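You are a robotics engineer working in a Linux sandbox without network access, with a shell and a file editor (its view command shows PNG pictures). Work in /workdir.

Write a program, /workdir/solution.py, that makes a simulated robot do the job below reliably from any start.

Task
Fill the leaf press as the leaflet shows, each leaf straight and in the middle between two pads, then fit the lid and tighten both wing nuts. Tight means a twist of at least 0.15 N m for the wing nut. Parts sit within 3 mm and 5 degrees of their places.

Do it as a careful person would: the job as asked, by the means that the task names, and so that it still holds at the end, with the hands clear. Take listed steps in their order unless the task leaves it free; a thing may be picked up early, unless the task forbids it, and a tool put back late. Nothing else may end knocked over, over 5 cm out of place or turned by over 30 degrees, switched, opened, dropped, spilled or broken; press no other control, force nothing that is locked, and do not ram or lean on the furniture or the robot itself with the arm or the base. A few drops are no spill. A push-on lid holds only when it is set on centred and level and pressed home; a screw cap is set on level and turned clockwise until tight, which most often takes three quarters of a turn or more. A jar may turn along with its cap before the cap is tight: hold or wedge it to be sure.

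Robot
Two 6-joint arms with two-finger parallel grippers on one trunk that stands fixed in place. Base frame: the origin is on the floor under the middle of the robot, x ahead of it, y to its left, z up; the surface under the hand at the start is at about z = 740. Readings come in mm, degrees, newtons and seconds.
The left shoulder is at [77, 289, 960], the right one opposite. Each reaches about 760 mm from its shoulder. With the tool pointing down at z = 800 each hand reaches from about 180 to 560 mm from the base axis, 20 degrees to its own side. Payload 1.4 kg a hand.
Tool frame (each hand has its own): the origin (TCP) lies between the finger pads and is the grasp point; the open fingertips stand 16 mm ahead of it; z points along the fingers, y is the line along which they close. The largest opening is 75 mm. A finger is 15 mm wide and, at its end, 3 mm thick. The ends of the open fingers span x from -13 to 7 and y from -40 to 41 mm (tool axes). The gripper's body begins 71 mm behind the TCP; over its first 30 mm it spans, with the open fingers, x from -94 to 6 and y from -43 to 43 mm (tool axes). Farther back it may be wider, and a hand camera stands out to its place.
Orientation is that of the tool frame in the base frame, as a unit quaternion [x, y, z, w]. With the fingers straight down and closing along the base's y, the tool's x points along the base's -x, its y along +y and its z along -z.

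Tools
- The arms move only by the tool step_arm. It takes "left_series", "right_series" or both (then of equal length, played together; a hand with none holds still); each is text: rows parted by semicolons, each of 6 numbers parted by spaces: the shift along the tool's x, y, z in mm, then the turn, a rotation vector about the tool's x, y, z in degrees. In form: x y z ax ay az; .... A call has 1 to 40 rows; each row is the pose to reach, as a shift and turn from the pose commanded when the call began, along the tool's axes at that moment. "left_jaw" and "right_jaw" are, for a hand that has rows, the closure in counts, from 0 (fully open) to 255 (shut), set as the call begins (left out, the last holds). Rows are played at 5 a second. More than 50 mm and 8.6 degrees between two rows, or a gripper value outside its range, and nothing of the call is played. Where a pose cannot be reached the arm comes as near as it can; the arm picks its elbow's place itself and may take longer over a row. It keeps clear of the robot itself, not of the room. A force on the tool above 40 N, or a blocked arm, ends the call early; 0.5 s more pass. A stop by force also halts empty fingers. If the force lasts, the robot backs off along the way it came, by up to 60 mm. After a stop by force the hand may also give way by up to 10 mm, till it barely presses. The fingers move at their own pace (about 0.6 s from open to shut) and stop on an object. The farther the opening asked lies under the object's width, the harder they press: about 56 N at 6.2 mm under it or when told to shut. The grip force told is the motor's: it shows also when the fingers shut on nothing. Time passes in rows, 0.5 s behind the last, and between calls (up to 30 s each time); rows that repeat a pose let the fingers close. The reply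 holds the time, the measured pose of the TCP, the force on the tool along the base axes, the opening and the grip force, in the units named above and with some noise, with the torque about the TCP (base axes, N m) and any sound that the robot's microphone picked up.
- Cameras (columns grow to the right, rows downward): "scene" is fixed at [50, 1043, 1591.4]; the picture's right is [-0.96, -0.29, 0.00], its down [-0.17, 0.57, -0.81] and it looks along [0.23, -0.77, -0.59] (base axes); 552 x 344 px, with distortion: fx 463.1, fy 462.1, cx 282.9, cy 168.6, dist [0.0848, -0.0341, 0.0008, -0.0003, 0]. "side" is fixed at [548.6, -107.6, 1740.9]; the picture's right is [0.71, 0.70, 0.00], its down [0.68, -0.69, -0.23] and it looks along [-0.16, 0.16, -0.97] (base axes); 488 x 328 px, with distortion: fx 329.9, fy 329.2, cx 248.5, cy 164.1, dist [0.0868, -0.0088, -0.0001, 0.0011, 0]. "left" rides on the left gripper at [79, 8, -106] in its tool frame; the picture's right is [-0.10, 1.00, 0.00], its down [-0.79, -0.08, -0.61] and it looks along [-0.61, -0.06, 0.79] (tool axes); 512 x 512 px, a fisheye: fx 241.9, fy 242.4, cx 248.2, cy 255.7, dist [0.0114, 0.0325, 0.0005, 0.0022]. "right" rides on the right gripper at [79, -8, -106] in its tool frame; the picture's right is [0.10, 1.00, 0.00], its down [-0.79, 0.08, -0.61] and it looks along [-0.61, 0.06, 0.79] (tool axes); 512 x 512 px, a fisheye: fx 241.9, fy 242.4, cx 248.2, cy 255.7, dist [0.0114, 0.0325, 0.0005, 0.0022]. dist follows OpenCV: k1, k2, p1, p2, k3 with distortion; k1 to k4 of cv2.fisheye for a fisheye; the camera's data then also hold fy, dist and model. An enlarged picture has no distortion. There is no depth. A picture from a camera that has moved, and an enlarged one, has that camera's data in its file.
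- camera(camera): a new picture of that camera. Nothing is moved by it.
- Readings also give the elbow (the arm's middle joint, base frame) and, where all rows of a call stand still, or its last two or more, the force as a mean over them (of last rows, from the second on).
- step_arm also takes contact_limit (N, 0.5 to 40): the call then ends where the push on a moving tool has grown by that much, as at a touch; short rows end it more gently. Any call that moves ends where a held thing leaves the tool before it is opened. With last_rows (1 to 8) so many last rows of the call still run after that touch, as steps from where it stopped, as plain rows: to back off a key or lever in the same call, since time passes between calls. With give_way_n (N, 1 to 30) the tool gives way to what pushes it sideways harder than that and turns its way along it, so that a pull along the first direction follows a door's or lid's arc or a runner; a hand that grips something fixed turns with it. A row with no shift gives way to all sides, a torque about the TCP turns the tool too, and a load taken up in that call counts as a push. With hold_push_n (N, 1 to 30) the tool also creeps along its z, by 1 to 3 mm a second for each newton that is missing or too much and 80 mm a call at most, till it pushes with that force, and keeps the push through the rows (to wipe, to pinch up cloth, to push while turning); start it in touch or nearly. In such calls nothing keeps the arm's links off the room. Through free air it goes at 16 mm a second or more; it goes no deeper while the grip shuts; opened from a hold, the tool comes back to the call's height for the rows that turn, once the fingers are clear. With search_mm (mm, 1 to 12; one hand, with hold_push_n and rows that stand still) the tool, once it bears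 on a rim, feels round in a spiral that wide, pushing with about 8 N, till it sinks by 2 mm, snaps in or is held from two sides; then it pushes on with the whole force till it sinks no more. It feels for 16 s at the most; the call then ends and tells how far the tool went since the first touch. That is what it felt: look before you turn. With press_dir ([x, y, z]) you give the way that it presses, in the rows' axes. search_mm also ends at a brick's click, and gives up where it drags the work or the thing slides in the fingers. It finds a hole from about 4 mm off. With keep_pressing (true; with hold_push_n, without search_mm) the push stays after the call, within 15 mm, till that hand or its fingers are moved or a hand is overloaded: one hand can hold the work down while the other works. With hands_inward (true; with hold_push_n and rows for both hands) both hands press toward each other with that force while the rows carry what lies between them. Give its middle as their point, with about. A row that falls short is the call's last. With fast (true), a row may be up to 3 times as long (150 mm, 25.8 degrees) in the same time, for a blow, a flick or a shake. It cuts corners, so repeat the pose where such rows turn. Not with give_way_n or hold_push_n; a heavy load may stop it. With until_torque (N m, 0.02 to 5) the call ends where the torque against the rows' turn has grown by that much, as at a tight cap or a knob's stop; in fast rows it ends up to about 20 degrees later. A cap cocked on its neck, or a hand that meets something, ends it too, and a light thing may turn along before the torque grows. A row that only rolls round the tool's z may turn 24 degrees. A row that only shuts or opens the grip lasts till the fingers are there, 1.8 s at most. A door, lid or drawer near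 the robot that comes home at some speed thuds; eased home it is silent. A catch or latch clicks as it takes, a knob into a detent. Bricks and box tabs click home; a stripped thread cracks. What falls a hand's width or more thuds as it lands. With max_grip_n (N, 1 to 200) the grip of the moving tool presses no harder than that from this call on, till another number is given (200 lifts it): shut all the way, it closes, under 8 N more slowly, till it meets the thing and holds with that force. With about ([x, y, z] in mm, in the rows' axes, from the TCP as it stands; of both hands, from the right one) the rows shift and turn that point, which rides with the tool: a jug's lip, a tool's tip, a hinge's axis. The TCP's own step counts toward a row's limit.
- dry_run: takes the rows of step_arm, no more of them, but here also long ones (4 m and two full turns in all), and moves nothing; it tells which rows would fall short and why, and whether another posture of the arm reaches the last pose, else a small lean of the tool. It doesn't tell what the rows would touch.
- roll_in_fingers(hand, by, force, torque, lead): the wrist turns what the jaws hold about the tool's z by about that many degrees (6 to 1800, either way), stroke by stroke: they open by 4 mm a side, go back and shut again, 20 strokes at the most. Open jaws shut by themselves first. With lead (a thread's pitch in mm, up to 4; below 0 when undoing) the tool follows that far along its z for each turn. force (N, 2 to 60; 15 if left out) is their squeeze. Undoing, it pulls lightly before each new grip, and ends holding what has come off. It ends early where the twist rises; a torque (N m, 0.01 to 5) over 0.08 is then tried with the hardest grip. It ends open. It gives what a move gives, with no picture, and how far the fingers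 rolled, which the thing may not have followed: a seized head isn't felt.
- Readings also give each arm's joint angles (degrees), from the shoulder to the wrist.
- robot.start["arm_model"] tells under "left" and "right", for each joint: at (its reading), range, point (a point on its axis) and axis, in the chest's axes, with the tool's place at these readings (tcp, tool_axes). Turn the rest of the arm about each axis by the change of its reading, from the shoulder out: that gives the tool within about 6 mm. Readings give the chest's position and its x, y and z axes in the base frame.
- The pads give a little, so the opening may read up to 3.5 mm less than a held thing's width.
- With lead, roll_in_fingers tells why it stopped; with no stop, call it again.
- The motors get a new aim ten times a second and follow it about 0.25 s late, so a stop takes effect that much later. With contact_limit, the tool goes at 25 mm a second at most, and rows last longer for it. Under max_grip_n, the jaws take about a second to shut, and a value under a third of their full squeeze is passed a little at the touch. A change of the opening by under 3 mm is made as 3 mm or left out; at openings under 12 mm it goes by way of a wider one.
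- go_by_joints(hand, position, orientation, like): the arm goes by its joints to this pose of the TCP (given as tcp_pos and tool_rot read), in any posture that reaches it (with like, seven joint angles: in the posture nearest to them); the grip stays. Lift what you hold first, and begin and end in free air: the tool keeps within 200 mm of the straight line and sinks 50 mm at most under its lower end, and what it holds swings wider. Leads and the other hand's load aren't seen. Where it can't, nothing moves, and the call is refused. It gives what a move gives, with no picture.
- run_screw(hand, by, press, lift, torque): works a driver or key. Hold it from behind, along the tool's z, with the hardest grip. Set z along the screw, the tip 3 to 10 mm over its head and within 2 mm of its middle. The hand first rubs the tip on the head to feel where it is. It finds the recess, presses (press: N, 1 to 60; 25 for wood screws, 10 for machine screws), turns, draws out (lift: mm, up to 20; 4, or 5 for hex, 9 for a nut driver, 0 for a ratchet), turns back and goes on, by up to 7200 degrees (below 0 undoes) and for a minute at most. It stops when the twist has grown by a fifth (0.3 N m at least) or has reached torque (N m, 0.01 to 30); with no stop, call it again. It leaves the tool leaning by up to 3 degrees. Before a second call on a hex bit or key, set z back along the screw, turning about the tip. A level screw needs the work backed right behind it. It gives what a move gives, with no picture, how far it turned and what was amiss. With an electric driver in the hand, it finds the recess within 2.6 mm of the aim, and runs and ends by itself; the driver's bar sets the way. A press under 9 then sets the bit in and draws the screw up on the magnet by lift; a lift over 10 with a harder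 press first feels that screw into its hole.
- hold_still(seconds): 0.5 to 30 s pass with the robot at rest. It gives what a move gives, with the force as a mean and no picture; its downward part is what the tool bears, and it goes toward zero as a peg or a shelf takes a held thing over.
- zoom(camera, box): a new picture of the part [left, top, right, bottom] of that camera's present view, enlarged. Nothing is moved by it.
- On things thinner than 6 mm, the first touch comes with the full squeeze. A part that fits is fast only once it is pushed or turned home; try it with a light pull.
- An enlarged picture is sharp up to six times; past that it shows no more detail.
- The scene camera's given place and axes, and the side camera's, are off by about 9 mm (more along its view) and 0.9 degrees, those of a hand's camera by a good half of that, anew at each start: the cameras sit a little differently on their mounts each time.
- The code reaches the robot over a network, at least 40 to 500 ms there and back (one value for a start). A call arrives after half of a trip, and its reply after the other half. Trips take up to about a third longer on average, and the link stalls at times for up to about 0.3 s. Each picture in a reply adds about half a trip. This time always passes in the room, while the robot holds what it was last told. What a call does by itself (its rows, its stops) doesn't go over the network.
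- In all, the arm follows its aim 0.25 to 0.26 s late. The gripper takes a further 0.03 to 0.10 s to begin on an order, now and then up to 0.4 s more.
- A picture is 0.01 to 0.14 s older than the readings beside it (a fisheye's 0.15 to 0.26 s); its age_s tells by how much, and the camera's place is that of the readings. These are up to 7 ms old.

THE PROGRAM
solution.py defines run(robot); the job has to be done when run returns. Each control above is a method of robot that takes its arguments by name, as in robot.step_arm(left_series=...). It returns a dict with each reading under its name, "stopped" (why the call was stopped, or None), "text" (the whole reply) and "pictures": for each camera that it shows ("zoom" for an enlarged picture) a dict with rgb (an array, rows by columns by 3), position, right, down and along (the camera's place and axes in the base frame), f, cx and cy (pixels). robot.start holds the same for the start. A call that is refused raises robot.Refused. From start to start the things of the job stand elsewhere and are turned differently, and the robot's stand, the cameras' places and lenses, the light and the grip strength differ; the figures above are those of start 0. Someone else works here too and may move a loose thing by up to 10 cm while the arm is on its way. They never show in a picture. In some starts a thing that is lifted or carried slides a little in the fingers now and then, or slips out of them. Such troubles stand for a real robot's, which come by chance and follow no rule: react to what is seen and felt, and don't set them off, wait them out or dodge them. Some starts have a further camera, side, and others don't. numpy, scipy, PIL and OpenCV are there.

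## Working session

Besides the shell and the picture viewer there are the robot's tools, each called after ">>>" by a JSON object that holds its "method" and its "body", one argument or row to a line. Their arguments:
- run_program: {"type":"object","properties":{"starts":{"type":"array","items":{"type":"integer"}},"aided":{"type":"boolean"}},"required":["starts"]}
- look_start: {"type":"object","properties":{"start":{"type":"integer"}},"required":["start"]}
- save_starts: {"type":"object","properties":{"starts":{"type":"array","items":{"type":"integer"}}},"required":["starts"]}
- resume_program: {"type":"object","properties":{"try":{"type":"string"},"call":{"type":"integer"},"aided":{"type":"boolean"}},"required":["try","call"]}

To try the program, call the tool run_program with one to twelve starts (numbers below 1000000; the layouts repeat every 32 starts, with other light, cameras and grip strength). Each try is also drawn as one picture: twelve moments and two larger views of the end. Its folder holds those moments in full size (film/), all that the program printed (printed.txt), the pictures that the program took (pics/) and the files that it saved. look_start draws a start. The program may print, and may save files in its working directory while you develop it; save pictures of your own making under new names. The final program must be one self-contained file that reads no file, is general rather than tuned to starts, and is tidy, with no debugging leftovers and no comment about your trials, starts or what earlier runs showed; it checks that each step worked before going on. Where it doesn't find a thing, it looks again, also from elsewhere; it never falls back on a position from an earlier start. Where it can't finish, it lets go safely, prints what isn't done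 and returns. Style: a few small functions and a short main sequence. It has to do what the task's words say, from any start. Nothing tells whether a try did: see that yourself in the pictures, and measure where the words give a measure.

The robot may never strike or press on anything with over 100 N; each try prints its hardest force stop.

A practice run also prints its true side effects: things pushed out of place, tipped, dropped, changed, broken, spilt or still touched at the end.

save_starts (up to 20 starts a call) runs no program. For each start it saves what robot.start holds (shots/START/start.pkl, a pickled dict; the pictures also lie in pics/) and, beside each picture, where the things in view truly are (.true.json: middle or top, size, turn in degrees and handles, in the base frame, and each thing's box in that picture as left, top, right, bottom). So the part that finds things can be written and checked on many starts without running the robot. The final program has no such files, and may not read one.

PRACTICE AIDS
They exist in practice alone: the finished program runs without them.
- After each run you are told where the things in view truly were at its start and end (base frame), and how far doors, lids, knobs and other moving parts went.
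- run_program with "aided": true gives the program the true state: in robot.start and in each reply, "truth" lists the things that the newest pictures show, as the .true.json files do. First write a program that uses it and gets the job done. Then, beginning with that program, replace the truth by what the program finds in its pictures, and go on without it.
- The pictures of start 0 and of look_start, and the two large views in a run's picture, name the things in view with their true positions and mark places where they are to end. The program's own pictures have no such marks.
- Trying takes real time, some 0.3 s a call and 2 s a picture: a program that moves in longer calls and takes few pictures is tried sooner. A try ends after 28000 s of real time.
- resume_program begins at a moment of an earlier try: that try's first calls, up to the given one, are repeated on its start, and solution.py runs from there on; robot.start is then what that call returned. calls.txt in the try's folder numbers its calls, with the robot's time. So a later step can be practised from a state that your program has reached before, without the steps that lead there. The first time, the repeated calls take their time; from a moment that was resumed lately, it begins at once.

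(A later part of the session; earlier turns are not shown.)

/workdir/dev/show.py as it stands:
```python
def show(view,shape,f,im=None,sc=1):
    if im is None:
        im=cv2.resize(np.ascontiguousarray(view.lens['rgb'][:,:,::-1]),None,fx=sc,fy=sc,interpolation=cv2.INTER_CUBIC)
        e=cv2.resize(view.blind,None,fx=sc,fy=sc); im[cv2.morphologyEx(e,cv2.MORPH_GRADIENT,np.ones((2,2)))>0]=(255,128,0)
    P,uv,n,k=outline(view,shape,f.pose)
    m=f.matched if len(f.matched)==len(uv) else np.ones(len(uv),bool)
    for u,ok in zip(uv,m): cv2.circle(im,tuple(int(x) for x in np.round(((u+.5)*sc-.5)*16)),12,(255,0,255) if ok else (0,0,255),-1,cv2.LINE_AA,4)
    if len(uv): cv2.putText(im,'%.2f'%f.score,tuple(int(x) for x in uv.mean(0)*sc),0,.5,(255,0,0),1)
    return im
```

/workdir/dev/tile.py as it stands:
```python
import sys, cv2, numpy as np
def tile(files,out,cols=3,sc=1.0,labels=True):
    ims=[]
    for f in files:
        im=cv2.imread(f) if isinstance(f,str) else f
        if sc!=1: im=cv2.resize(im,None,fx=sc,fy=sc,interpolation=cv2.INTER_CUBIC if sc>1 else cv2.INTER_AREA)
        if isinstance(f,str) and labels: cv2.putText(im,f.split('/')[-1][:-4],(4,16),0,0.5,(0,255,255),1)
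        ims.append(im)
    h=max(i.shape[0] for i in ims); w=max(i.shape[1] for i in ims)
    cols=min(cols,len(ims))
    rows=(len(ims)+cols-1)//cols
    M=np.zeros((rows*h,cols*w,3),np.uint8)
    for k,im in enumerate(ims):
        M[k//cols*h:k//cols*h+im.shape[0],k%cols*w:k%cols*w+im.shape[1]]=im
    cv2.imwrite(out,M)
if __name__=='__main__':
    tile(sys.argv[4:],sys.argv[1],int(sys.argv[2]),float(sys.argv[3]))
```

View /workdir/view/a.png

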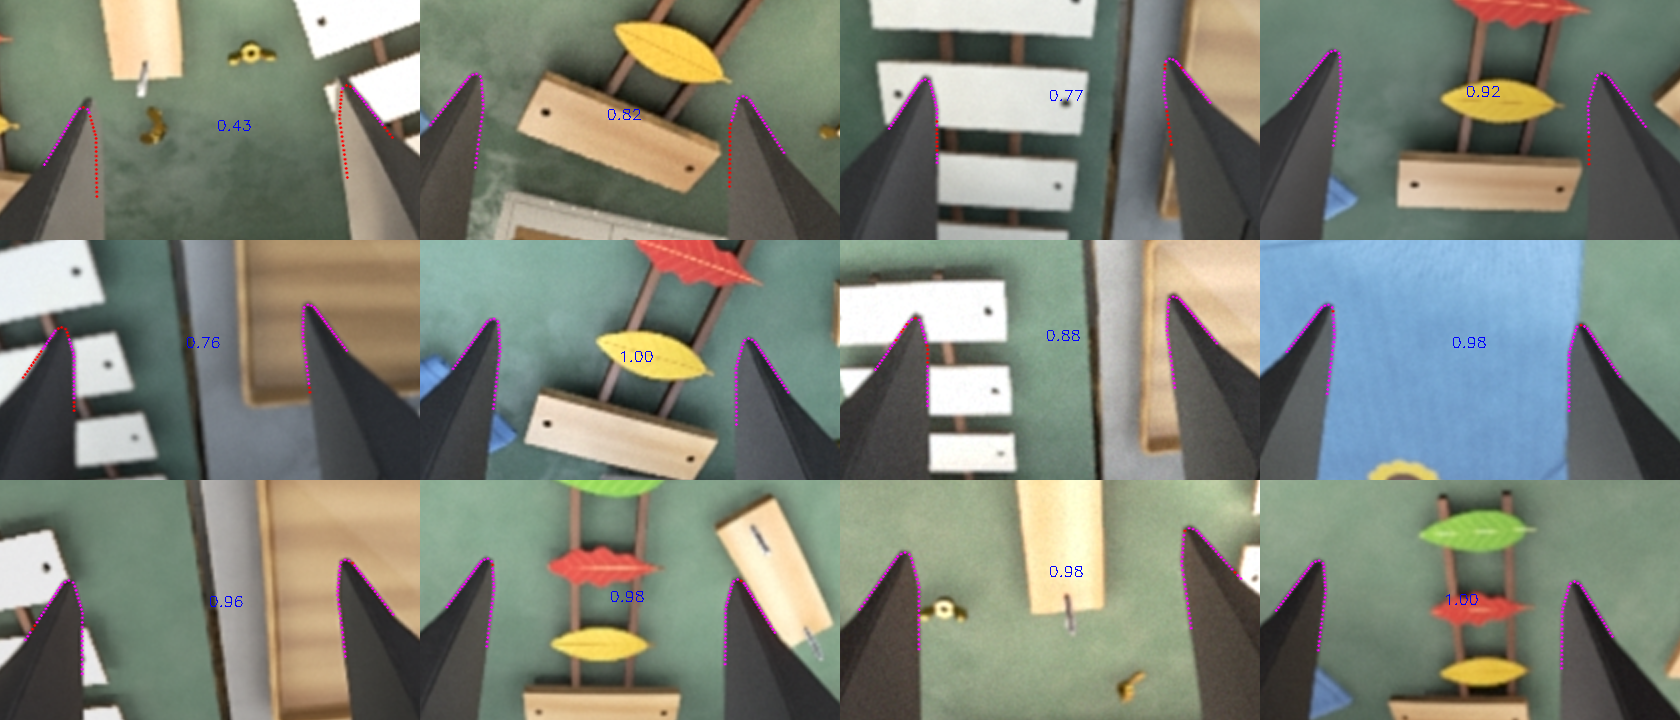

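```bash
cd /workdir && ls -la . src dev runs && cat src/a_geometry.py src/b_shapes.py
```

```text
.:
total 48
drwxr-xr-x  9 agent agent 4096 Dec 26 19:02 .
drwxr-xr-x 22 root  root  4096 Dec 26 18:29 ..
drwxr-xr-x  2 agent agent 4096 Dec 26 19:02 dev
drwxr-xr-x  2 agent agent 4096 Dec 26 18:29 pics
drwxr-xr-x  5 agent agent 4096 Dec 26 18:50 runs
drwxr-xr-x 34 agent agent 4096 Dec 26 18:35 shots
-rw-r--r--  1 agent agent 6776 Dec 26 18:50 solution.py
drwxr-xr-x  2 agent agent 4096 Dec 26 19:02 src
drwxr-xr-x  3 agent agent 4096 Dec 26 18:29 start0
drwxr-xr-x  2 agent agent 4096 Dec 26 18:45 view

dev:
total 58516
drwxr-xr-x 2 agent agent     4096 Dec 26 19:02 .
drwxr-xr-x 9 agent agent     4096 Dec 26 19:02 ..
-rw-r--r-- 1 agent agent     1654 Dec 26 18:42 base.py
-rw-r--r-- 1 agent agent 29912231 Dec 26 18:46 cal1.pkl
-rw-r--r-- 1 agent agent     2307 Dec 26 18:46 cal1.py
-rw-r--r-- 1 agent agent 29912231 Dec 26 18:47 cal2.pkl
-rw-r--r-- 1 agent agent     2415 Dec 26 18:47 cal2.py
-rw-r--r-- 1 agent agent     1370 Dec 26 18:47 cal3.py
-rw-r--r-- 1 agent agent      718 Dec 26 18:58 col1.py
-rw-r--r-- 1 agent agent     2315 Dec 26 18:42 exp1.py
-rw-r--r-- 1 agent agent     3401 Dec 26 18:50 exp2.py
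-rw-r--r-- 1 agent agent      941 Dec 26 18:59 fit0.py
-rw-r--r-- 1 agent agent     1721 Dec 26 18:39 kin.py
-rw-r--r-- 1 agent agent      520 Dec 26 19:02 lib.py
-rwxr-xr-x 1 agent agent       71 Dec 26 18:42 mk.sh
-rw-r--r-- 1 agent agent      974 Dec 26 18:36 mont.py
-rw-r--r-- 1 agent agent     2343 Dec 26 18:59 nut1.py
-rw-r--r-- 1 agent agent      668 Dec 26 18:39 reach.py
-rw-r--r-- 1 agent agent     1534 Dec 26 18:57 shapes1.py
-rw-r--r-- 1 agent agent     2298 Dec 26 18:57 shapes2.py
-rw-r--r-- 1 agent agent      669 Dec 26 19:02 show.py
-rw-r--r-- 1 agent agent      666 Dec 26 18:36 summ.py
-rw-r--r-- 1 agent agent      772 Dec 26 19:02 t_fing.py
-rw-r--r-- 1 agent agent      798 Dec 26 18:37 tile.py
-rw-r--r-- 1 agent agent     1894 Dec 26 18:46 vis.py

runs:
total 20
drwxr-xr-x 5 agent agent 4096 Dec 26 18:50 .
drwxr-xr-x 9 agent agent 4096 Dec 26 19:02 ..
drwxr-xr-x 4 agent agent 4096 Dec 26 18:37 003_start0
drwxr-xr-x 4 agent agent 4096 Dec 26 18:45 004_start0
drwxr-xr-x 4 agent agent 4096 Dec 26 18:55 005_start0

src:
total 40
drwxr-xr-x 2 agent agent  4096 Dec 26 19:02 .
drwxr-xr-x 9 agent agent  4096 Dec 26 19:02 ..
-rw-r--r-- 1 agent agent  2200 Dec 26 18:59 a_geometry.py
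-rw-r--r-- 1 agent agent  3686 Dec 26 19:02 b_shapes.py
-rw-r--r-- 1 agent agent 10080 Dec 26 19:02 c_vision.py
-rw-r--r-- 1 agent agent 10571 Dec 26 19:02 d_arm.py
"""Fills a leaf press with pads and leaves, fits the lid and tightens both wing nuts.

Lengths are in mm and angles in degrees unless a name says otherwise. Poses are 4 x 4 matrices.
The arms' readings are only roughly true, so every grasp and every placing is measured with the
hand's camera, by fitting the known outline of the part to an enlarged picture.
"""
import cv2
import numpy as np
from numpy.linalg import inv, norm
from scipy.optimize import least_squares
from scipy.spatial.transform import Rotation

TABLE = 740.0
UP = np.array([0.0, 0.0, 1.0])


class Trouble(Exception):
    """A step did not work out."""


# ---------------------------------------------------------------- geometry

def shift(x=0.0, y=0.0, z=0.0):
    T = np.eye(4)
    T[:3, 3] = x, y, z
    return T


def turn(x=0.0, y=0.0, z=0.0):
    """A turn given as a rotation vector."""
    T = np.eye(4)
    T[:3, :3] = cv2.Rodrigues(np.radians([x, y, z]))[0]
    return T


def from_six(v):
    return shift(*v[:3]) @ turn(*v[3:])


def to_six(T):
    return np.r_[T[:3, 3], Rotation.from_matrix(T[:3, :3]).as_rotvec(degrees=True)]


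def carry(T, points):
    return np.asarray(points, float) @ T[:3, :3].T + T[:3, 3]


def level(x, y, z, yaw):
    return shift(x, y, z) @ turn(z=yaw)


def yaw_of(T):
    return np.degrees(np.arctan2(T[1, 0], T[0, 0]))


def tilt_of(T):
    return np.degrees(np.arccos(np.clip(T[2, 2], -1, 1)))


def wrap(angle, period=360):
    return (angle + period / 2) % period - period / 2


def apart(A, B):
    """Level distance between two poses."""
    return norm(A[:2, 3] - B[:2, 3])


def between(A, B, share):
    v = to_six(inv(A) @ B)
    return A @ from_six(v * share)


def box(x, y, low, high):
    return np.array([[i * x, j * y, z] for i in (-1, 1) for j in (-1, 1) for z in (low, high)], float)


def circle(x, radius, z, count=20):
    a = np.linspace(0, 2 * np.pi, count, endpoint=False)
    return np.c_[x + radius * np.cos(a), radius * np.sin(a), np.full(count, z)]


def cylinder(x, radius, low, high):
    return np.r_[circle(x, radius, low), circle(x, radius, high)]


def rectangle(x, y, z):
    return np.array([[x, y, z], [-x, y, z], [-x, -y, z], [x, -y, z]], float)

# ---------------------------------------------------------------- what the parts look like

HALF_LENGTH, HALF_WIDTH = 80.0, 28.0
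BOLT_X, BOLT_RADIUS, BOLT_TOP, HOLE_RADIUS = 66.0, 3.0, 56.0, 3.6
BOARD, PAD, LEAF, REST = 12.0, 4.5, 1.5, 12.0
HUB_RADIUS, HUB_HEIGHT, WING_HALF = 7.5, 8.5, 1.4
WING = [(5.9, 2.2), (17.4, 7.8), (18.3, 9.2), (19.5, 17.2), (17.5, 20.1), (11.3, 20.1), (5.2, 8.1)]
NUT_ON_SIDE = 116.0
TIP = 16.0

INKS = {
    "wood": lambda r, g, b: r - g,
    "pad": lambda r, g, b: 0.6 * b,
    "red": lambda r, g, b: 0.6 * (r - g),
    "yellow": lambda r, g, b: 0.6 * (g - b),
    "green": lambda r, g, b: 0.6 * (g - b),
    "brass": lambda r, g, b: 120 * np.clip((r - b) / (np.maximum(r, g) + 20), 0.05, 0.62),
    "finger": lambda r, g, b: -np.minimum(g, 150),
}
"""For each material, a mix of the colour channels that drops where its outline is left."""


def colour_mask(material, rgb):
    """Which pixels have the material's colour."""
    r, g, b = np.moveaxis(rgb, -1, 0)
    value = np.maximum(rgb.max(-1), 1)
    red, yellow = (r - g) / value, (g - b) / value
    if material == "table":
        return (red < -0.035) & (yellow > 0.03) & (yellow < 0.33)
    if material == "wood":
        return (red > 0.005) & (red < 0.33) & (yellow > 0.075) & (yellow < 0.4) & (value > 105)
    if material == "pad":
        return (abs(red) < 0.07) & (yellow < 0.1) & (red + yellow < 0.13) & (yellow > -0.12) & (value > 135)
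    if material == "red":
        return (red > 0.36) & (yellow < 0.36 * red) & (value > 90)
    if material == "yellow":
        return (red > 0.0) & (red < 0.33) & (yellow > 0.36) & (value > 120)
    if material == "green":
        return (red < -0.1) & (yellow > 0.34) & (value > 70)
    return (red > -0.08) & (red < 0.45) & (red + yellow > 0.36) & (yellow > 0.24) & (value > 20)


class Shape:
    """A part's outline in its own frame, whose origin is in the middle of its underside.

    solids are convex pieces that merge into one silhouette, loops are flat outlines, holes are
    rims with the material outside, and posts are bare steel that stands in front of the rest.
    """

    def __init__(self, material, solids=(), loops=(), holes=(), posts=()):
        self.material, self.solids, self.loops, self.holes, self.posts = material, solids, loops, holes, posts
        self.points = np.vstack([*solids, *loops, *posts])


def bolts(low):
    return [cylinder(x, BOLT_RADIUS, low, BOLT_TOP) for x in (-BOLT_X, BOLT_X)]


def rims(z):
    return [circle(x, HOLE_RADIUS, z) for x in (-BOLT_X, BOLT_X)]


def nut_shape(T):
    wing = np.array([[x, y, z] for x, z in WING for y in (-WING_HALF, WING_HALF)])
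    pieces = cylinder(0, HUB_RADIUS, 0, HUB_HEIGHT), wing, wing * [-1, 1, 1]
    return Shape("brass", solids=[carry(T, piece) for piece in pieces])


def finger_outline(width, sign):
    """The end of one finger as the hand's camera sees it, in the tool frame."""
    edge = [(-17, 0, 0.5), (-5.5, 0, 15.8), (5, 0, 15.8), (6, 1.6, 16), (6, 3, 14.2), (6, 5, 2.5), (6, 7.3, -10)]
    return (np.array(edge) + [0, width / 2, 0]) * [1, sign, 1]


def finger_solid(width, sign):
    corners = [(-5.5, 0, 16), (6, 0, 16), (6, 3, 15), (-5.5, 3, 16),
               (6, 0, -71), (6, 34, -71), (-94, 0, -71), (-94, 12, -71)]
    return (np.array(corners) + [0, width / 2, 0]) * [1, sign, 1]


PALM = shift(x=-44)[:3, 3] + box(50, 50, -160, -71)
BLOCK = box(HALF_LENGTH, HALF_WIDTH, 0, BOARD)
BASE_SHAPE = Shape("wood", solids=[BLOCK], posts=bolts(BOARD))
LID_SHAPE = Shape("wood", solids=[BLOCK], holes=rims(BOARD))
PAD_SHAPE = Shape("pad", loops=[rectangle(HALF_LENGTH, HALF_WIDTH, PAD)], holes=rims(PAD))
NUT_SHAPE = nut_shape(np.eye(4))
```

```bash
cd /workdir && cat src/c_vision.py src/d_arm.py dev/lib.py dev/mk.sh
```

```text
# ---------------------------------------------------------------- pictures

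class View:
    """A picture together with the best known pose of the camera that took it."""

    def __init__(self, picture, camera, blockers=()):
        self.lens, self.camera = picture, camera
        self.rgb = cv2.GaussianBlur(picture["rgb"].astype(np.float32), (0, 0), 0.7)
        self.size = np.array(self.rgb.shape[1::-1])
        self.blind = self.cover(blockers, grow=3)
        if picture.get("model") == "fisheye":
            self.blind |= cv2.dilate((self.rgb.max(-1) < 8).astype(np.uint8), np.ones((5, 5)))

    def pixels(self, points):
        X = carry(inv(self.camera), points)
        lens = self.lens
        if lens.get("model") == "fisheye":
            radius = np.hypot(X[..., 0], X[..., 1]) + 1e-9
            angle = np.minimum(np.arctan2(radius, X[..., 2]), 1.5)
            scale = angle * np.polyval([*lens["dist"][::-1], 1], angle ** 2) / radius
        else:
            scale = 1 / np.maximum(X[..., 2], 5)
        return X[..., :2] * scale[..., None] * [lens["f"], lens.get("fy", lens["f"])] + [lens["cx"], lens["cy"]]

    def ring(self, points):
        """Those corners of a convex piece that make up its silhouette, in order."""
        X = carry(inv(self.camera), points)
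        flat = X[:, :2] / np.maximum(X[:, 2:], 5)
        return cv2.convexHull(flat.astype(np.float32), returnPoints=False)[:, 0]

    def cover(self, pieces, grow=0):
        """The pixels that these convex pieces cover."""
        mask = np.zeros(self.rgb.shape[:2], np.uint8)
        for piece in pieces:
            outline = self.pixels(along_ring(piece[self.ring(piece)], 4)[0])
            cv2.fillPoly(mask, [np.round(np.clip(outline, -9999, 9999)).astype(np.int32)], 1)
        return cv2.dilate(mask, np.ones((2 * grow + 1, 2 * grow + 1))) if grow else mask

    def within(self, uv, margin=2):
        return np.all((uv >= margin) & (uv <= self.size - 1 - margin), axis=-1)

    def sees(self, uv):
        return self.within(uv) & (sample(self.blind, uv, cv2.INTER_NEAREST) == 0)

    def mm_per_pixel(self, points):
        X = carry(inv(self.camera), points)
        return (norm(X, axis=-1) if self.lens.get("model") == "fisheye" else X[..., 2]) / self.lens["f"]


def sample(image, uv, mode=cv2.INTER_LINEAR):
    grid = np.atleast_3d(uv if uv.ndim == 3 else uv[None]).astype(np.float32)
    values = cv2.remap(image, grid, None, mode, borderMode=cv2.BORDER_REPLICATE)
    return values if uv.ndim == 3 else values[0]


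def along_ring(corners, spacing, closed=True):
    """Evenly spaced points on a polygon, and its direction at each."""
    corners = np.r_[corners, corners[:1]] if closed else corners
    steps = np.diff(corners, axis=0)
    lengths = norm(steps, axis=1) + 1e-9
    ends = np.cumsum(lengths)
    count = max(12, int(ends[-1] / spacing))
    at = (np.arange(count) + 0.5) * ends[-1] / count
    side = np.searchsorted(ends, at)
    direction = steps[side] / lengths[side, None]
    return corners[side + 1] - direction * (ends[side] - at)[:, None], direction


def outline(view, shape, T):
    """Points on the shape's visible outline: place on the part, pixel, outward normal and kind."""
    spacing = np.clip(norm(np.ptp(shape.points, axis=0)) / 70, 0.7, 2.5)
    posts = view.cover([carry(T, post) for post in shape.posts], grow=2)
    solids = view.cover([carry(T, solid) for solid in shape.solids])
    found = []
    for kind, pieces in (("solid", shape.solids), ("loop", shape.loops), ("hole", shape.holes), ("post", shape.posts)):
        for piece in pieces:
            corners = piece[view.ring(carry(T, piece))] if kind in ("solid", "post") else piece
            points, direction = along_ring(corners, spacing, closed=shape.material != "finger")
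            uv = view.pixels(carry(T, points))
            tangent = view.pixels(carry(T, points + 0.1 * direction)) - uv
            area = cv2.contourArea(uv.astype(np.float32), oriented=True) * (-1 if kind == "hole" else 1)
            normal = np.sign(area) * tangent[:, ::-1] * [1, -1] / (norm(tangent, axis=1)[:, None] + 1e-9)
            keep = view.sees(uv)
            if kind != "post":
                keep &= sample(posts, uv, cv2.INTER_NEAREST) == 0
            if kind == "solid":
                keep &= sample(solids, uv + 2.5 * normal, cv2.INTER_NEAREST) == 0
            found.append((points[keep], uv[keep], normal[keep], np.full(keep.sum(), kind)))
    return [np.concatenate(column) for column in zip(*found)]


def find_edges(view, ink, uv, normal, steel, reach):
    """How far along each normal the outline really lies, in pixels, and whether it shows at all."""
    steps = np.arange(-np.ceil(reach) - 1.5, np.ceil(reach) + 1.6, 0.5)
    grid = uv[:, None] + steps[None, :, None] * normal[:, None]
    profile = sample(ink, grid)
    drop = profile[:, :-4] - profile[:, 4:]
    if steel.any():
        tint = sample(view.rgb, grid[steel]) @ np.array([[1, -1, 0], [0, 0.7, -0.7], [0.07, 0.07, 0.07]]).T
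        drop[steel] = norm(tint[:, :-4] - tint[:, 4:], axis=2)
    steps = steps[2:-2]
    best = np.clip(np.argmax(drop * np.exp(-0.4 * (steps / reach) ** 2), axis=1), 1, len(steps) - 2)
    before, peak, after = (drop[np.arange(len(best)), best + i] for i in (-1, 0, 1))
    offset = steps[best] + np.clip(0.25 * (before - after) / np.minimum(before - 2 * peak + after, -1e-3), -0.5, 0.5)
    return offset, (peak > 6) & (peak >= np.maximum(before, after) - 1)


class Fit:
    """A part's fitted pose, the share of its visible outline that matched, and that share by kind."""

    def __init__(self, pose, matched=(), kinds=()):
        self.pose, self.matched, self.kinds = pose, np.asarray(matched, bool), np.asarray(kinds)
        self.score = self.matched.sum() / max(len(self.matched), 40)

    def share(self, kind):
        chosen = self.matched[self.kinds == kind] if len(self.kinds) else self.matched
        return chosen.sum() / max(len(chosen), 8)


def fit(view, shape, guess, spread, reach=6.0):
    """Moves the shape from the guess until its outline lies on the edges in the picture.

    spread tells how far the guess may be off, along and about the part's own axes.
    """
    ink = INKS[shape.material](*np.moveaxis(view.rgb, -1, 0)).astype(np.float32)
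    v, spread = np.zeros(6), np.asarray(spread, float)
    for search in np.r_[np.geomspace(max(reach, 1.0), 1.0, 6), 0.7, 0.7]:
        points, uv, normal, kinds = outline(view, shape, guess @ from_six(v))
        if len(points) < 15:
            return Fit(guess)
        scale = view.mm_per_pixel(carry(guess @ from_six(v), points))
        pixel = np.median(scale)
        offset, shows = find_edges(view, ink, uv, normal, kinds == "post", max(search / pixel, 2))
        usable = shows & ((search < 3) | ~np.isin(kinds, ("post", "hole")))
        target = uv + offset[:, None] * normal

        def misfit(v):
            return ((view.pixels(carry(guess @ from_six(v), points)) - target) * normal).sum(1) * scale

        noise = max(search / 5, 0.4 * pixel)
        for _ in range(4):
            error = misfit(v)
            slope = np.array([misfit(v + 0.01 * unit) - error for unit in np.eye(6)]).T / 0.01
            weight = usable / (1 + (error / noise) ** 2) / (1.5 * noise) ** 2
            v -= np.linalg.solve(slope.T @ (slope * weight[:, None]) + np.diag(spread ** -2),
                                 slope.T @ (weight * error) + v / spread ** 2)
    return Fit(guess @ from_six(v), shows & (abs(misfit(v)) < max(0.6, 1.1 * pixel)), kinds)


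CELL = 2.0
AREA = np.stack(np.meshgrid(np.arange(110, 820, CELL), np.arange(-480, 620, CELL), indexing="ij"), axis=-1)


def from_above(view, height):
    """The picture as a map of the plane at this height over the table, and where that map is valid."""
    points = np.dstack([AREA, np.full(AREA.shape[:2], TABLE + height)])
    uv = view.pixels(points)
    sight = points - view.camera[:3, 3]
    steep = -sight[..., 2] > 0.33 * norm(sight, axis=-1)
    return sample(view.rgb, uv), view.sees(uv) & steep


def stencil(corners, yaw, radius, grow=0):
    """A flat outline, turned by yaw, as a mask on the map's cells."""
    mask = np.zeros((2 * radius + 1, 2 * radius + 1), np.uint8)
    cells = carry(turn(z=yaw), corners)[:, 1::-1] / CELL + radius
    cv2.fillPoly(mask, [np.round(cells * 16).astype(np.int32)], 1, shift=4)
    return (cv2.dilate(mask, disc(grow / CELL)) if grow else mask).astype(np.float32)


def disc(radius):
    size = 2 * int(round(radius)) + 1
    return cv2.getStructuringElement(cv2.MORPH_ELLIPSE, (size, size))


def spot_flat(view, material, corners, height, period, count):
    """Rough poses of flat parts with this outline that lie on the table, best first."""
    rgb, valid = from_above(view, height)
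    own, table = colour_mask(material, rgb), colour_mask("table", rgb)
    inside = np.where(own, 1, np.where(table, -1, -0.3)).astype(np.float32) * valid
    outside = np.where(own, -1, np.where(table, 1, -0.1)).astype(np.float32) * valid
    radius = int((norm(corners[:, :2], axis=1).max() + 20) / CELL)
    best, best_yaw = np.full(own.shape, -1, np.float32), np.zeros(own.shape)
    for yaw in np.arange(0, period, 6):
        body = stencil(corners, yaw, radius)
        rim = stencil(corners, yaw, radius, 14) - stencil(corners, yaw, radius, 4)
        filled = cv2.filter2D(inside, -1, body / body.sum(), borderType=cv2.BORDER_CONSTANT)
        clear = cv2.filter2D(outside, -1, rim / rim.sum(), borderType=cv2.BORDER_CONSTANT)
        score = np.where((filled > 0.25) & (clear > 0.15), 0.65 * filled + 0.35 * clear, -1)
        best_yaw[score > best] = yaw
        best = np.maximum(best, score)
    poses = []
    while len(poses) < count and best.max() > 0.3:
        cell = np.unravel_index(np.argmax(best), best.shape)
        poses.append(level(*AREA[cell], TABLE + height, best_yaw[cell]))
        local = carry(inv(poses[-1]), np.dstack([AREA, np.zeros(best.shape)]))
        best[(abs(local[..., :2]) < abs(corners[:, :2]).max(0) + 16).all(-1)] = -1
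    return poses

# ---------------------------------------------------------------- arms

JOINTS = [0, 1, 3, 4, 5, 6]
OPEN = 75.0
DOWN = np.diag([-1.0, 1.0, -1.0, 1.0])
ERROR_SPREAD = np.array([1.0, 1.5, 1.5, 2.5, 2.5, 4.0, 0.7, 0.7, 0.7, 2.0, 2.0, 2.0, 0.6, 0.6, 0.6])
"""How large an arm's errors may be: six joint offsets, the sag of three joints, the hand's own pose."""


def pointing(yaw=0.0, tilt=0.0, lean=0.0):
    """A hand that points down, tilted about its closing line and leaning across it."""
    return turn(z=yaw) @ turn(x=lean) @ turn(y=-tilt) @ DOWN


def hand_at(x, y, z, yaw=0.0, tilt=0.0):
    return shift(x, y, z) @ pointing(yaw, tilt)


class Arm:
    """One arm. All poses that go in and out are true ones, as far as its calibration knows."""

    def __init__(self, robot, side):
        self.robot, self.side, self.sign = robot, side, 1 if side == "left" else -1
        start, model = robot.start, robot.start["arm_model"][side]
        chest = shift(*start["chest position"])
        chest[:3, :3] = np.array(start["chest axes"]).T
        self.rest = np.array(model["at"])[JOINTS]
        self.limits = np.array(model["range"])[JOINTS].T
        self.pivots = carry(chest, np.array(model["point"])[JOINTS])
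        axes = np.array(model["axis"])[JOINTS] @ chest[:3, :3].T
        self.axes = axes / norm(axes, axis=1)[:, None]
        self.rest_pose = chest @ frame(model["tcp"], model["tool_axes"])
        self.errors = np.zeros(len(ERROR_SPREAD))
        self.holding = []
        self.note(start)
        self.command = self.reading
        picture = start["pictures"][side]
        self.mount = inv(self.reading) @ frame(picture["position"], [picture[k] for k in ("right", "down", "along")])

    def chain(self, q):
        """The tool's nominal pose at these joint angles, and the joints' pivots and axes."""
        T, pivots, axes = np.eye(4), [], []
        for pivot, axis, angle in zip(self.pivots, self.axes, q - self.rest):
            pivots.append(T[:3, :3] @ pivot + T[:3, 3])
            axes.append(T[:3, :3] @ axis)
            step = turn(*(axis * angle))
            step[:3, 3] = pivot - step[:3, :3] @ pivot
            T = T @ step
        return T @ self.rest_pose, np.array(pivots), np.array(axes)

    def joint_errors(self, q, errors):
        T, pivots, axes = self.chain(q)
        lever = (np.cross(carry(T, PALM.mean(0)) - pivots, -UP) * axes).sum(1) / 300
        return errors[:6] + np.r_[0, errors[6:9], 0, 0] * lever

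    def true_pose(self, q, errors=None):
        errors = self.errors if errors is None else errors
        return self.chain(q + self.joint_errors(q, errors))[0] @ from_six(errors[9:])

    def nominal_joints(self, T, q, limits=(-360, 360)):
        """Joint angles near q that bring the nominal tool to T, and how far it then misses."""
        for _ in range(25):
            now, pivots, axes = self.chain(q)
            miss = np.r_[T[:3, 3] - now[:3, 3], 3 * now[:3, :3] @ to_six(inv(now) @ T)[3:]]
            if norm(miss) < 0.02:
                break
            slope = np.c_[np.radians(np.cross(axes, now[:3, 3] - pivots)), 3 * axes].T
            step = np.linalg.solve(slope.T @ slope + 0.01 * np.eye(6), slope.T @ miss)
            q = np.clip(q + step * min(1, 40 / abs(step).max()), *limits)
        return q, norm(miss)

    def solve(self, T, near=None, margin=3.0):
        """The joint angles that truly reach T with some margin to their limits, or None."""
        limits = self.limits + np.array([[margin], [-margin]])
        T = T @ inv(from_six(self.errors[9:]))
        q = self.first_guess(T) if near is None else near
        for _ in range(2):
            errors = self.joint_errors(q, self.errors)
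            q, miss = self.nominal_joints(T, q + errors, limits + errors)
            q = q - errors
            if miss > 0.5:
                return None
        return q

    def first_guess(self, T):
        """A posture that faces T and has the wrist rolled about right."""
        wrist = carry(T, PALM.mean(0))[:2] - self.pivots[0, :2]
        facing = carry(self.rest_pose, PALM.mean(0))[:2] - self.pivots[0, :2]
        swing = wrap(np.degrees(np.arctan2(wrist[1], wrist[0]) - np.arctan2(facing[1], facing[0])))
        q = self.rest + np.r_[swing * self.axes[0, 2], 0, 0, 0, 0, 0]
        q[1:5] = 45, 80, 45, 90
        now, _, axes = self.chain(q)
        roll = wrap(np.degrees(np.arctan2(T[1, 1], T[0, 1]) - np.arctan2(now[1, 1], now[0, 1])))
        q[5] = wrap(q[5] + roll * np.sign(axes[5, 2]))
        return q

    def note(self, reply):
        """Takes this arm's readings from a reply."""
        side = self.side
        self.reading = shift(*reply[side + "_tcp_pos"])
        self.reading[:3, :3] = Rotation.from_quat(reply[side + "_tool_rot"]).as_matrix()
        self.q = self.nominal_joints(self.reading, np.array(reply[side + "_joint angles"])[JOINTS])[0]
        self.width = reply[side + "_gripper_width"]
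        self.squeeze = reply[side + "_finger_force"]
        self.force = np.array(reply[side + "_ft_force"])
        self.moment = np.array(reply[side + "_moment"])
        self.reply = reply

    @property
    def pose(self):
        return self.true_pose(self.q)

    def play(self, postures, width=None, **options):
        """Runs through these joint postures, five a second. Returns why it stopped, or None."""
        if width is not None:
            options[self.side + "_jaw"] = int(round(255 * (1 - np.clip(width / OPEN, 0, 1))))
        for first in range(0, len(postures), 40):
            poses = [self.chain(q)[0] for q in postures[first:first + 40]]
            rows = ";".join(" ".join(f"{x:.3f}" for x in to_six(inv(self.command) @ T)) for T in poses)
            self.note(self.robot.step_arm(**{self.side + "_series": rows}, **options))
            self.command = poses[-1]
            off = to_six(inv(self.command) @ self.reading)
            if self.reply["stopped"] or norm(off[:3]) > 25 or norm(off[3:]) > 15:
                self.command = self.reading
                return self.reply["stopped"] or "the arm fell short"
        return None

    @property
    def aim(self):
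        """The joint angles last commanded."""
        return self.nominal_joints(self.command, self.q)[0]

    def swing_to(self, q, step=30.0):
        """Postures from the last command to q, evenly spaced in the joints."""
        start = self.aim
        probes = [self.chain(start + (q - start) * share)[0] for share in np.linspace(0, 1, 9)]
        moves = np.array([to_six(inv(a) @ b) for a, b in zip(probes, probes[1:])])
        count = int(8 * max(norm(moves[:, :3], axis=1).max() / step, norm(moves[:, 3:], axis=1).max() / 7.5)) + 1
        return [start + (q - start) * (i + 1) / count for i in range(count)]

    def line_to(self, T, step=12.0, start=None):
        """Postures along a straight line to T, or None where some of it is out of reach."""
        q = self.aim if start is None else start
        begin = self.true_pose(q)
        move = to_six(inv(begin) @ T)
        count = int(max(norm(move[:3]) / step, norm(move[3:]) / 6)) + 1
        postures = []
        for i in range(count):
            q = self.solve(between(begin, T, (i + 1) / count), q, margin=0.5)
            if q is None:
                return None
            postures.append(q)
        return postures

    def slide(self, T, step=12.0, width=None, **options):
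        """Moves along a straight line. Returns why it stopped, or None."""
        postures = self.line_to(T, step)
        if postures is None:
            raise Trouble(f"the {self.side} hand cannot reach its aim")
        return self.play(postures + postures[-1:], width, **options)

    def travel(self, T, width=None, height=TABLE + 115):
        """Goes to T by way of a height at which it clears everything on the table."""
        goal = self.solve(T)
        if goal is None:
            raise Trouble(f"the {self.side} hand cannot reach its aim")
        here = self.true_pose(self.aim)
        rise, drop = self.climb(here, self.aim, height), self.climb(T, goal, height)
        stopped = self.play(rise) if rise else None
        postures = self.swing_to((drop or [goal])[-1]) + drop[-2::-1] + [goal, goal]
        stopped = stopped or self.play(postures, width)
        if stopped:
            raise Trouble(f"the {self.side} arm was stopped on its way: {stopped}")

    def climb(self, T, q, height):
        """Postures that lift the hand from T to a height; at the end of its reach it draws back as it rises."""
        postures = []
        inward = self.pivots[0, :2] - T[:2, 3]
        while T[2, 3] < height - 1:
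            rise = min(20.0, height - T[2, 3])
            for back in (0, 5, 10, 20):
                raised = shift(*(back * inward / norm(inward)), rise) @ T
                higher = self.solve(raised, q, margin=0.5)
                if higher is not None:
                    break
            else:
                break
            T, q = raised, higher
            postures.append(q)
        return postures

    def grip(self, width, **options):
        """Sets the opening and waits for the fingers."""
        return self.play([self.aim] * 7, width, **options)

    # ------------------------------------------------------------ the hand's camera

    def blockers(self):
        """What hides the table from the hand's camera: the hand and what it holds."""
        pieces = [finger_solid(self.width, -1), finger_solid(self.width, 1), PALM, *self.holding]
        return [carry(self.pose, piece) for piece in pieces]

    def look(self):
        picture = self.robot.camera(camera=self.side)["pictures"][self.side]
        return View(picture, self.pose @ self.mount, self.blockers())

    def look_closely(self, points, margin=10.0):
        """An enlarged picture that shows these points."""
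        wide = View(self.robot.start["pictures"][self.side], self.pose @ self.mount)
        uv = wide.pixels(points)
        room = margin / wide.mm_per_pixel(points)[:, None]
        low, high = np.maximum((uv - room).min(0), 30), np.minimum((uv + room).max(0), wide.size - 30)
        middle, half = (low + high) / 2, np.maximum((high - low) / 2, 42)
        corners = np.clip(np.r_[middle - half, middle + half], 0, wide.size.min())
        picture = self.robot.zoom(camera=self.side, box=[int(x) for x in corners])["pictures"]["zoom"]
        return View(picture, self.pose @ self.mount, self.blockers())


def frame(origin, axes):
    T = shift(*origin)
    T[:3, :3] = Rotation.from_matrix(np.array(axes).T).as_matrix()
    return T

import glob,pickle,sys,os,json
for f in sorted(glob.glob('/workdir/src/[a-y]_*.py')): exec(compile(open(f).read(),f,'exec'))
sys.path.insert(0,'/workdir/dev')
from tile import tile
class Fake:
    def __init__(s,i): s.start=pickle.load(open(f'/workdir/shots/{i}/start.pkl','rb'))
def truth(i):
    T={}
    for f in glob.glob(f'/workdir/shots/{i}/pics/*.true.json'):
        for t in json.load(open(f))['things']: T[(t['name'],tuple(t['centre']))]=t
    return list(T.values())
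exec(open('/workdir/dev/show.py').read())
#!/bin/bash
cd /workdir; cat dev/kin.py dev/base.py "$@" > solution.py
```

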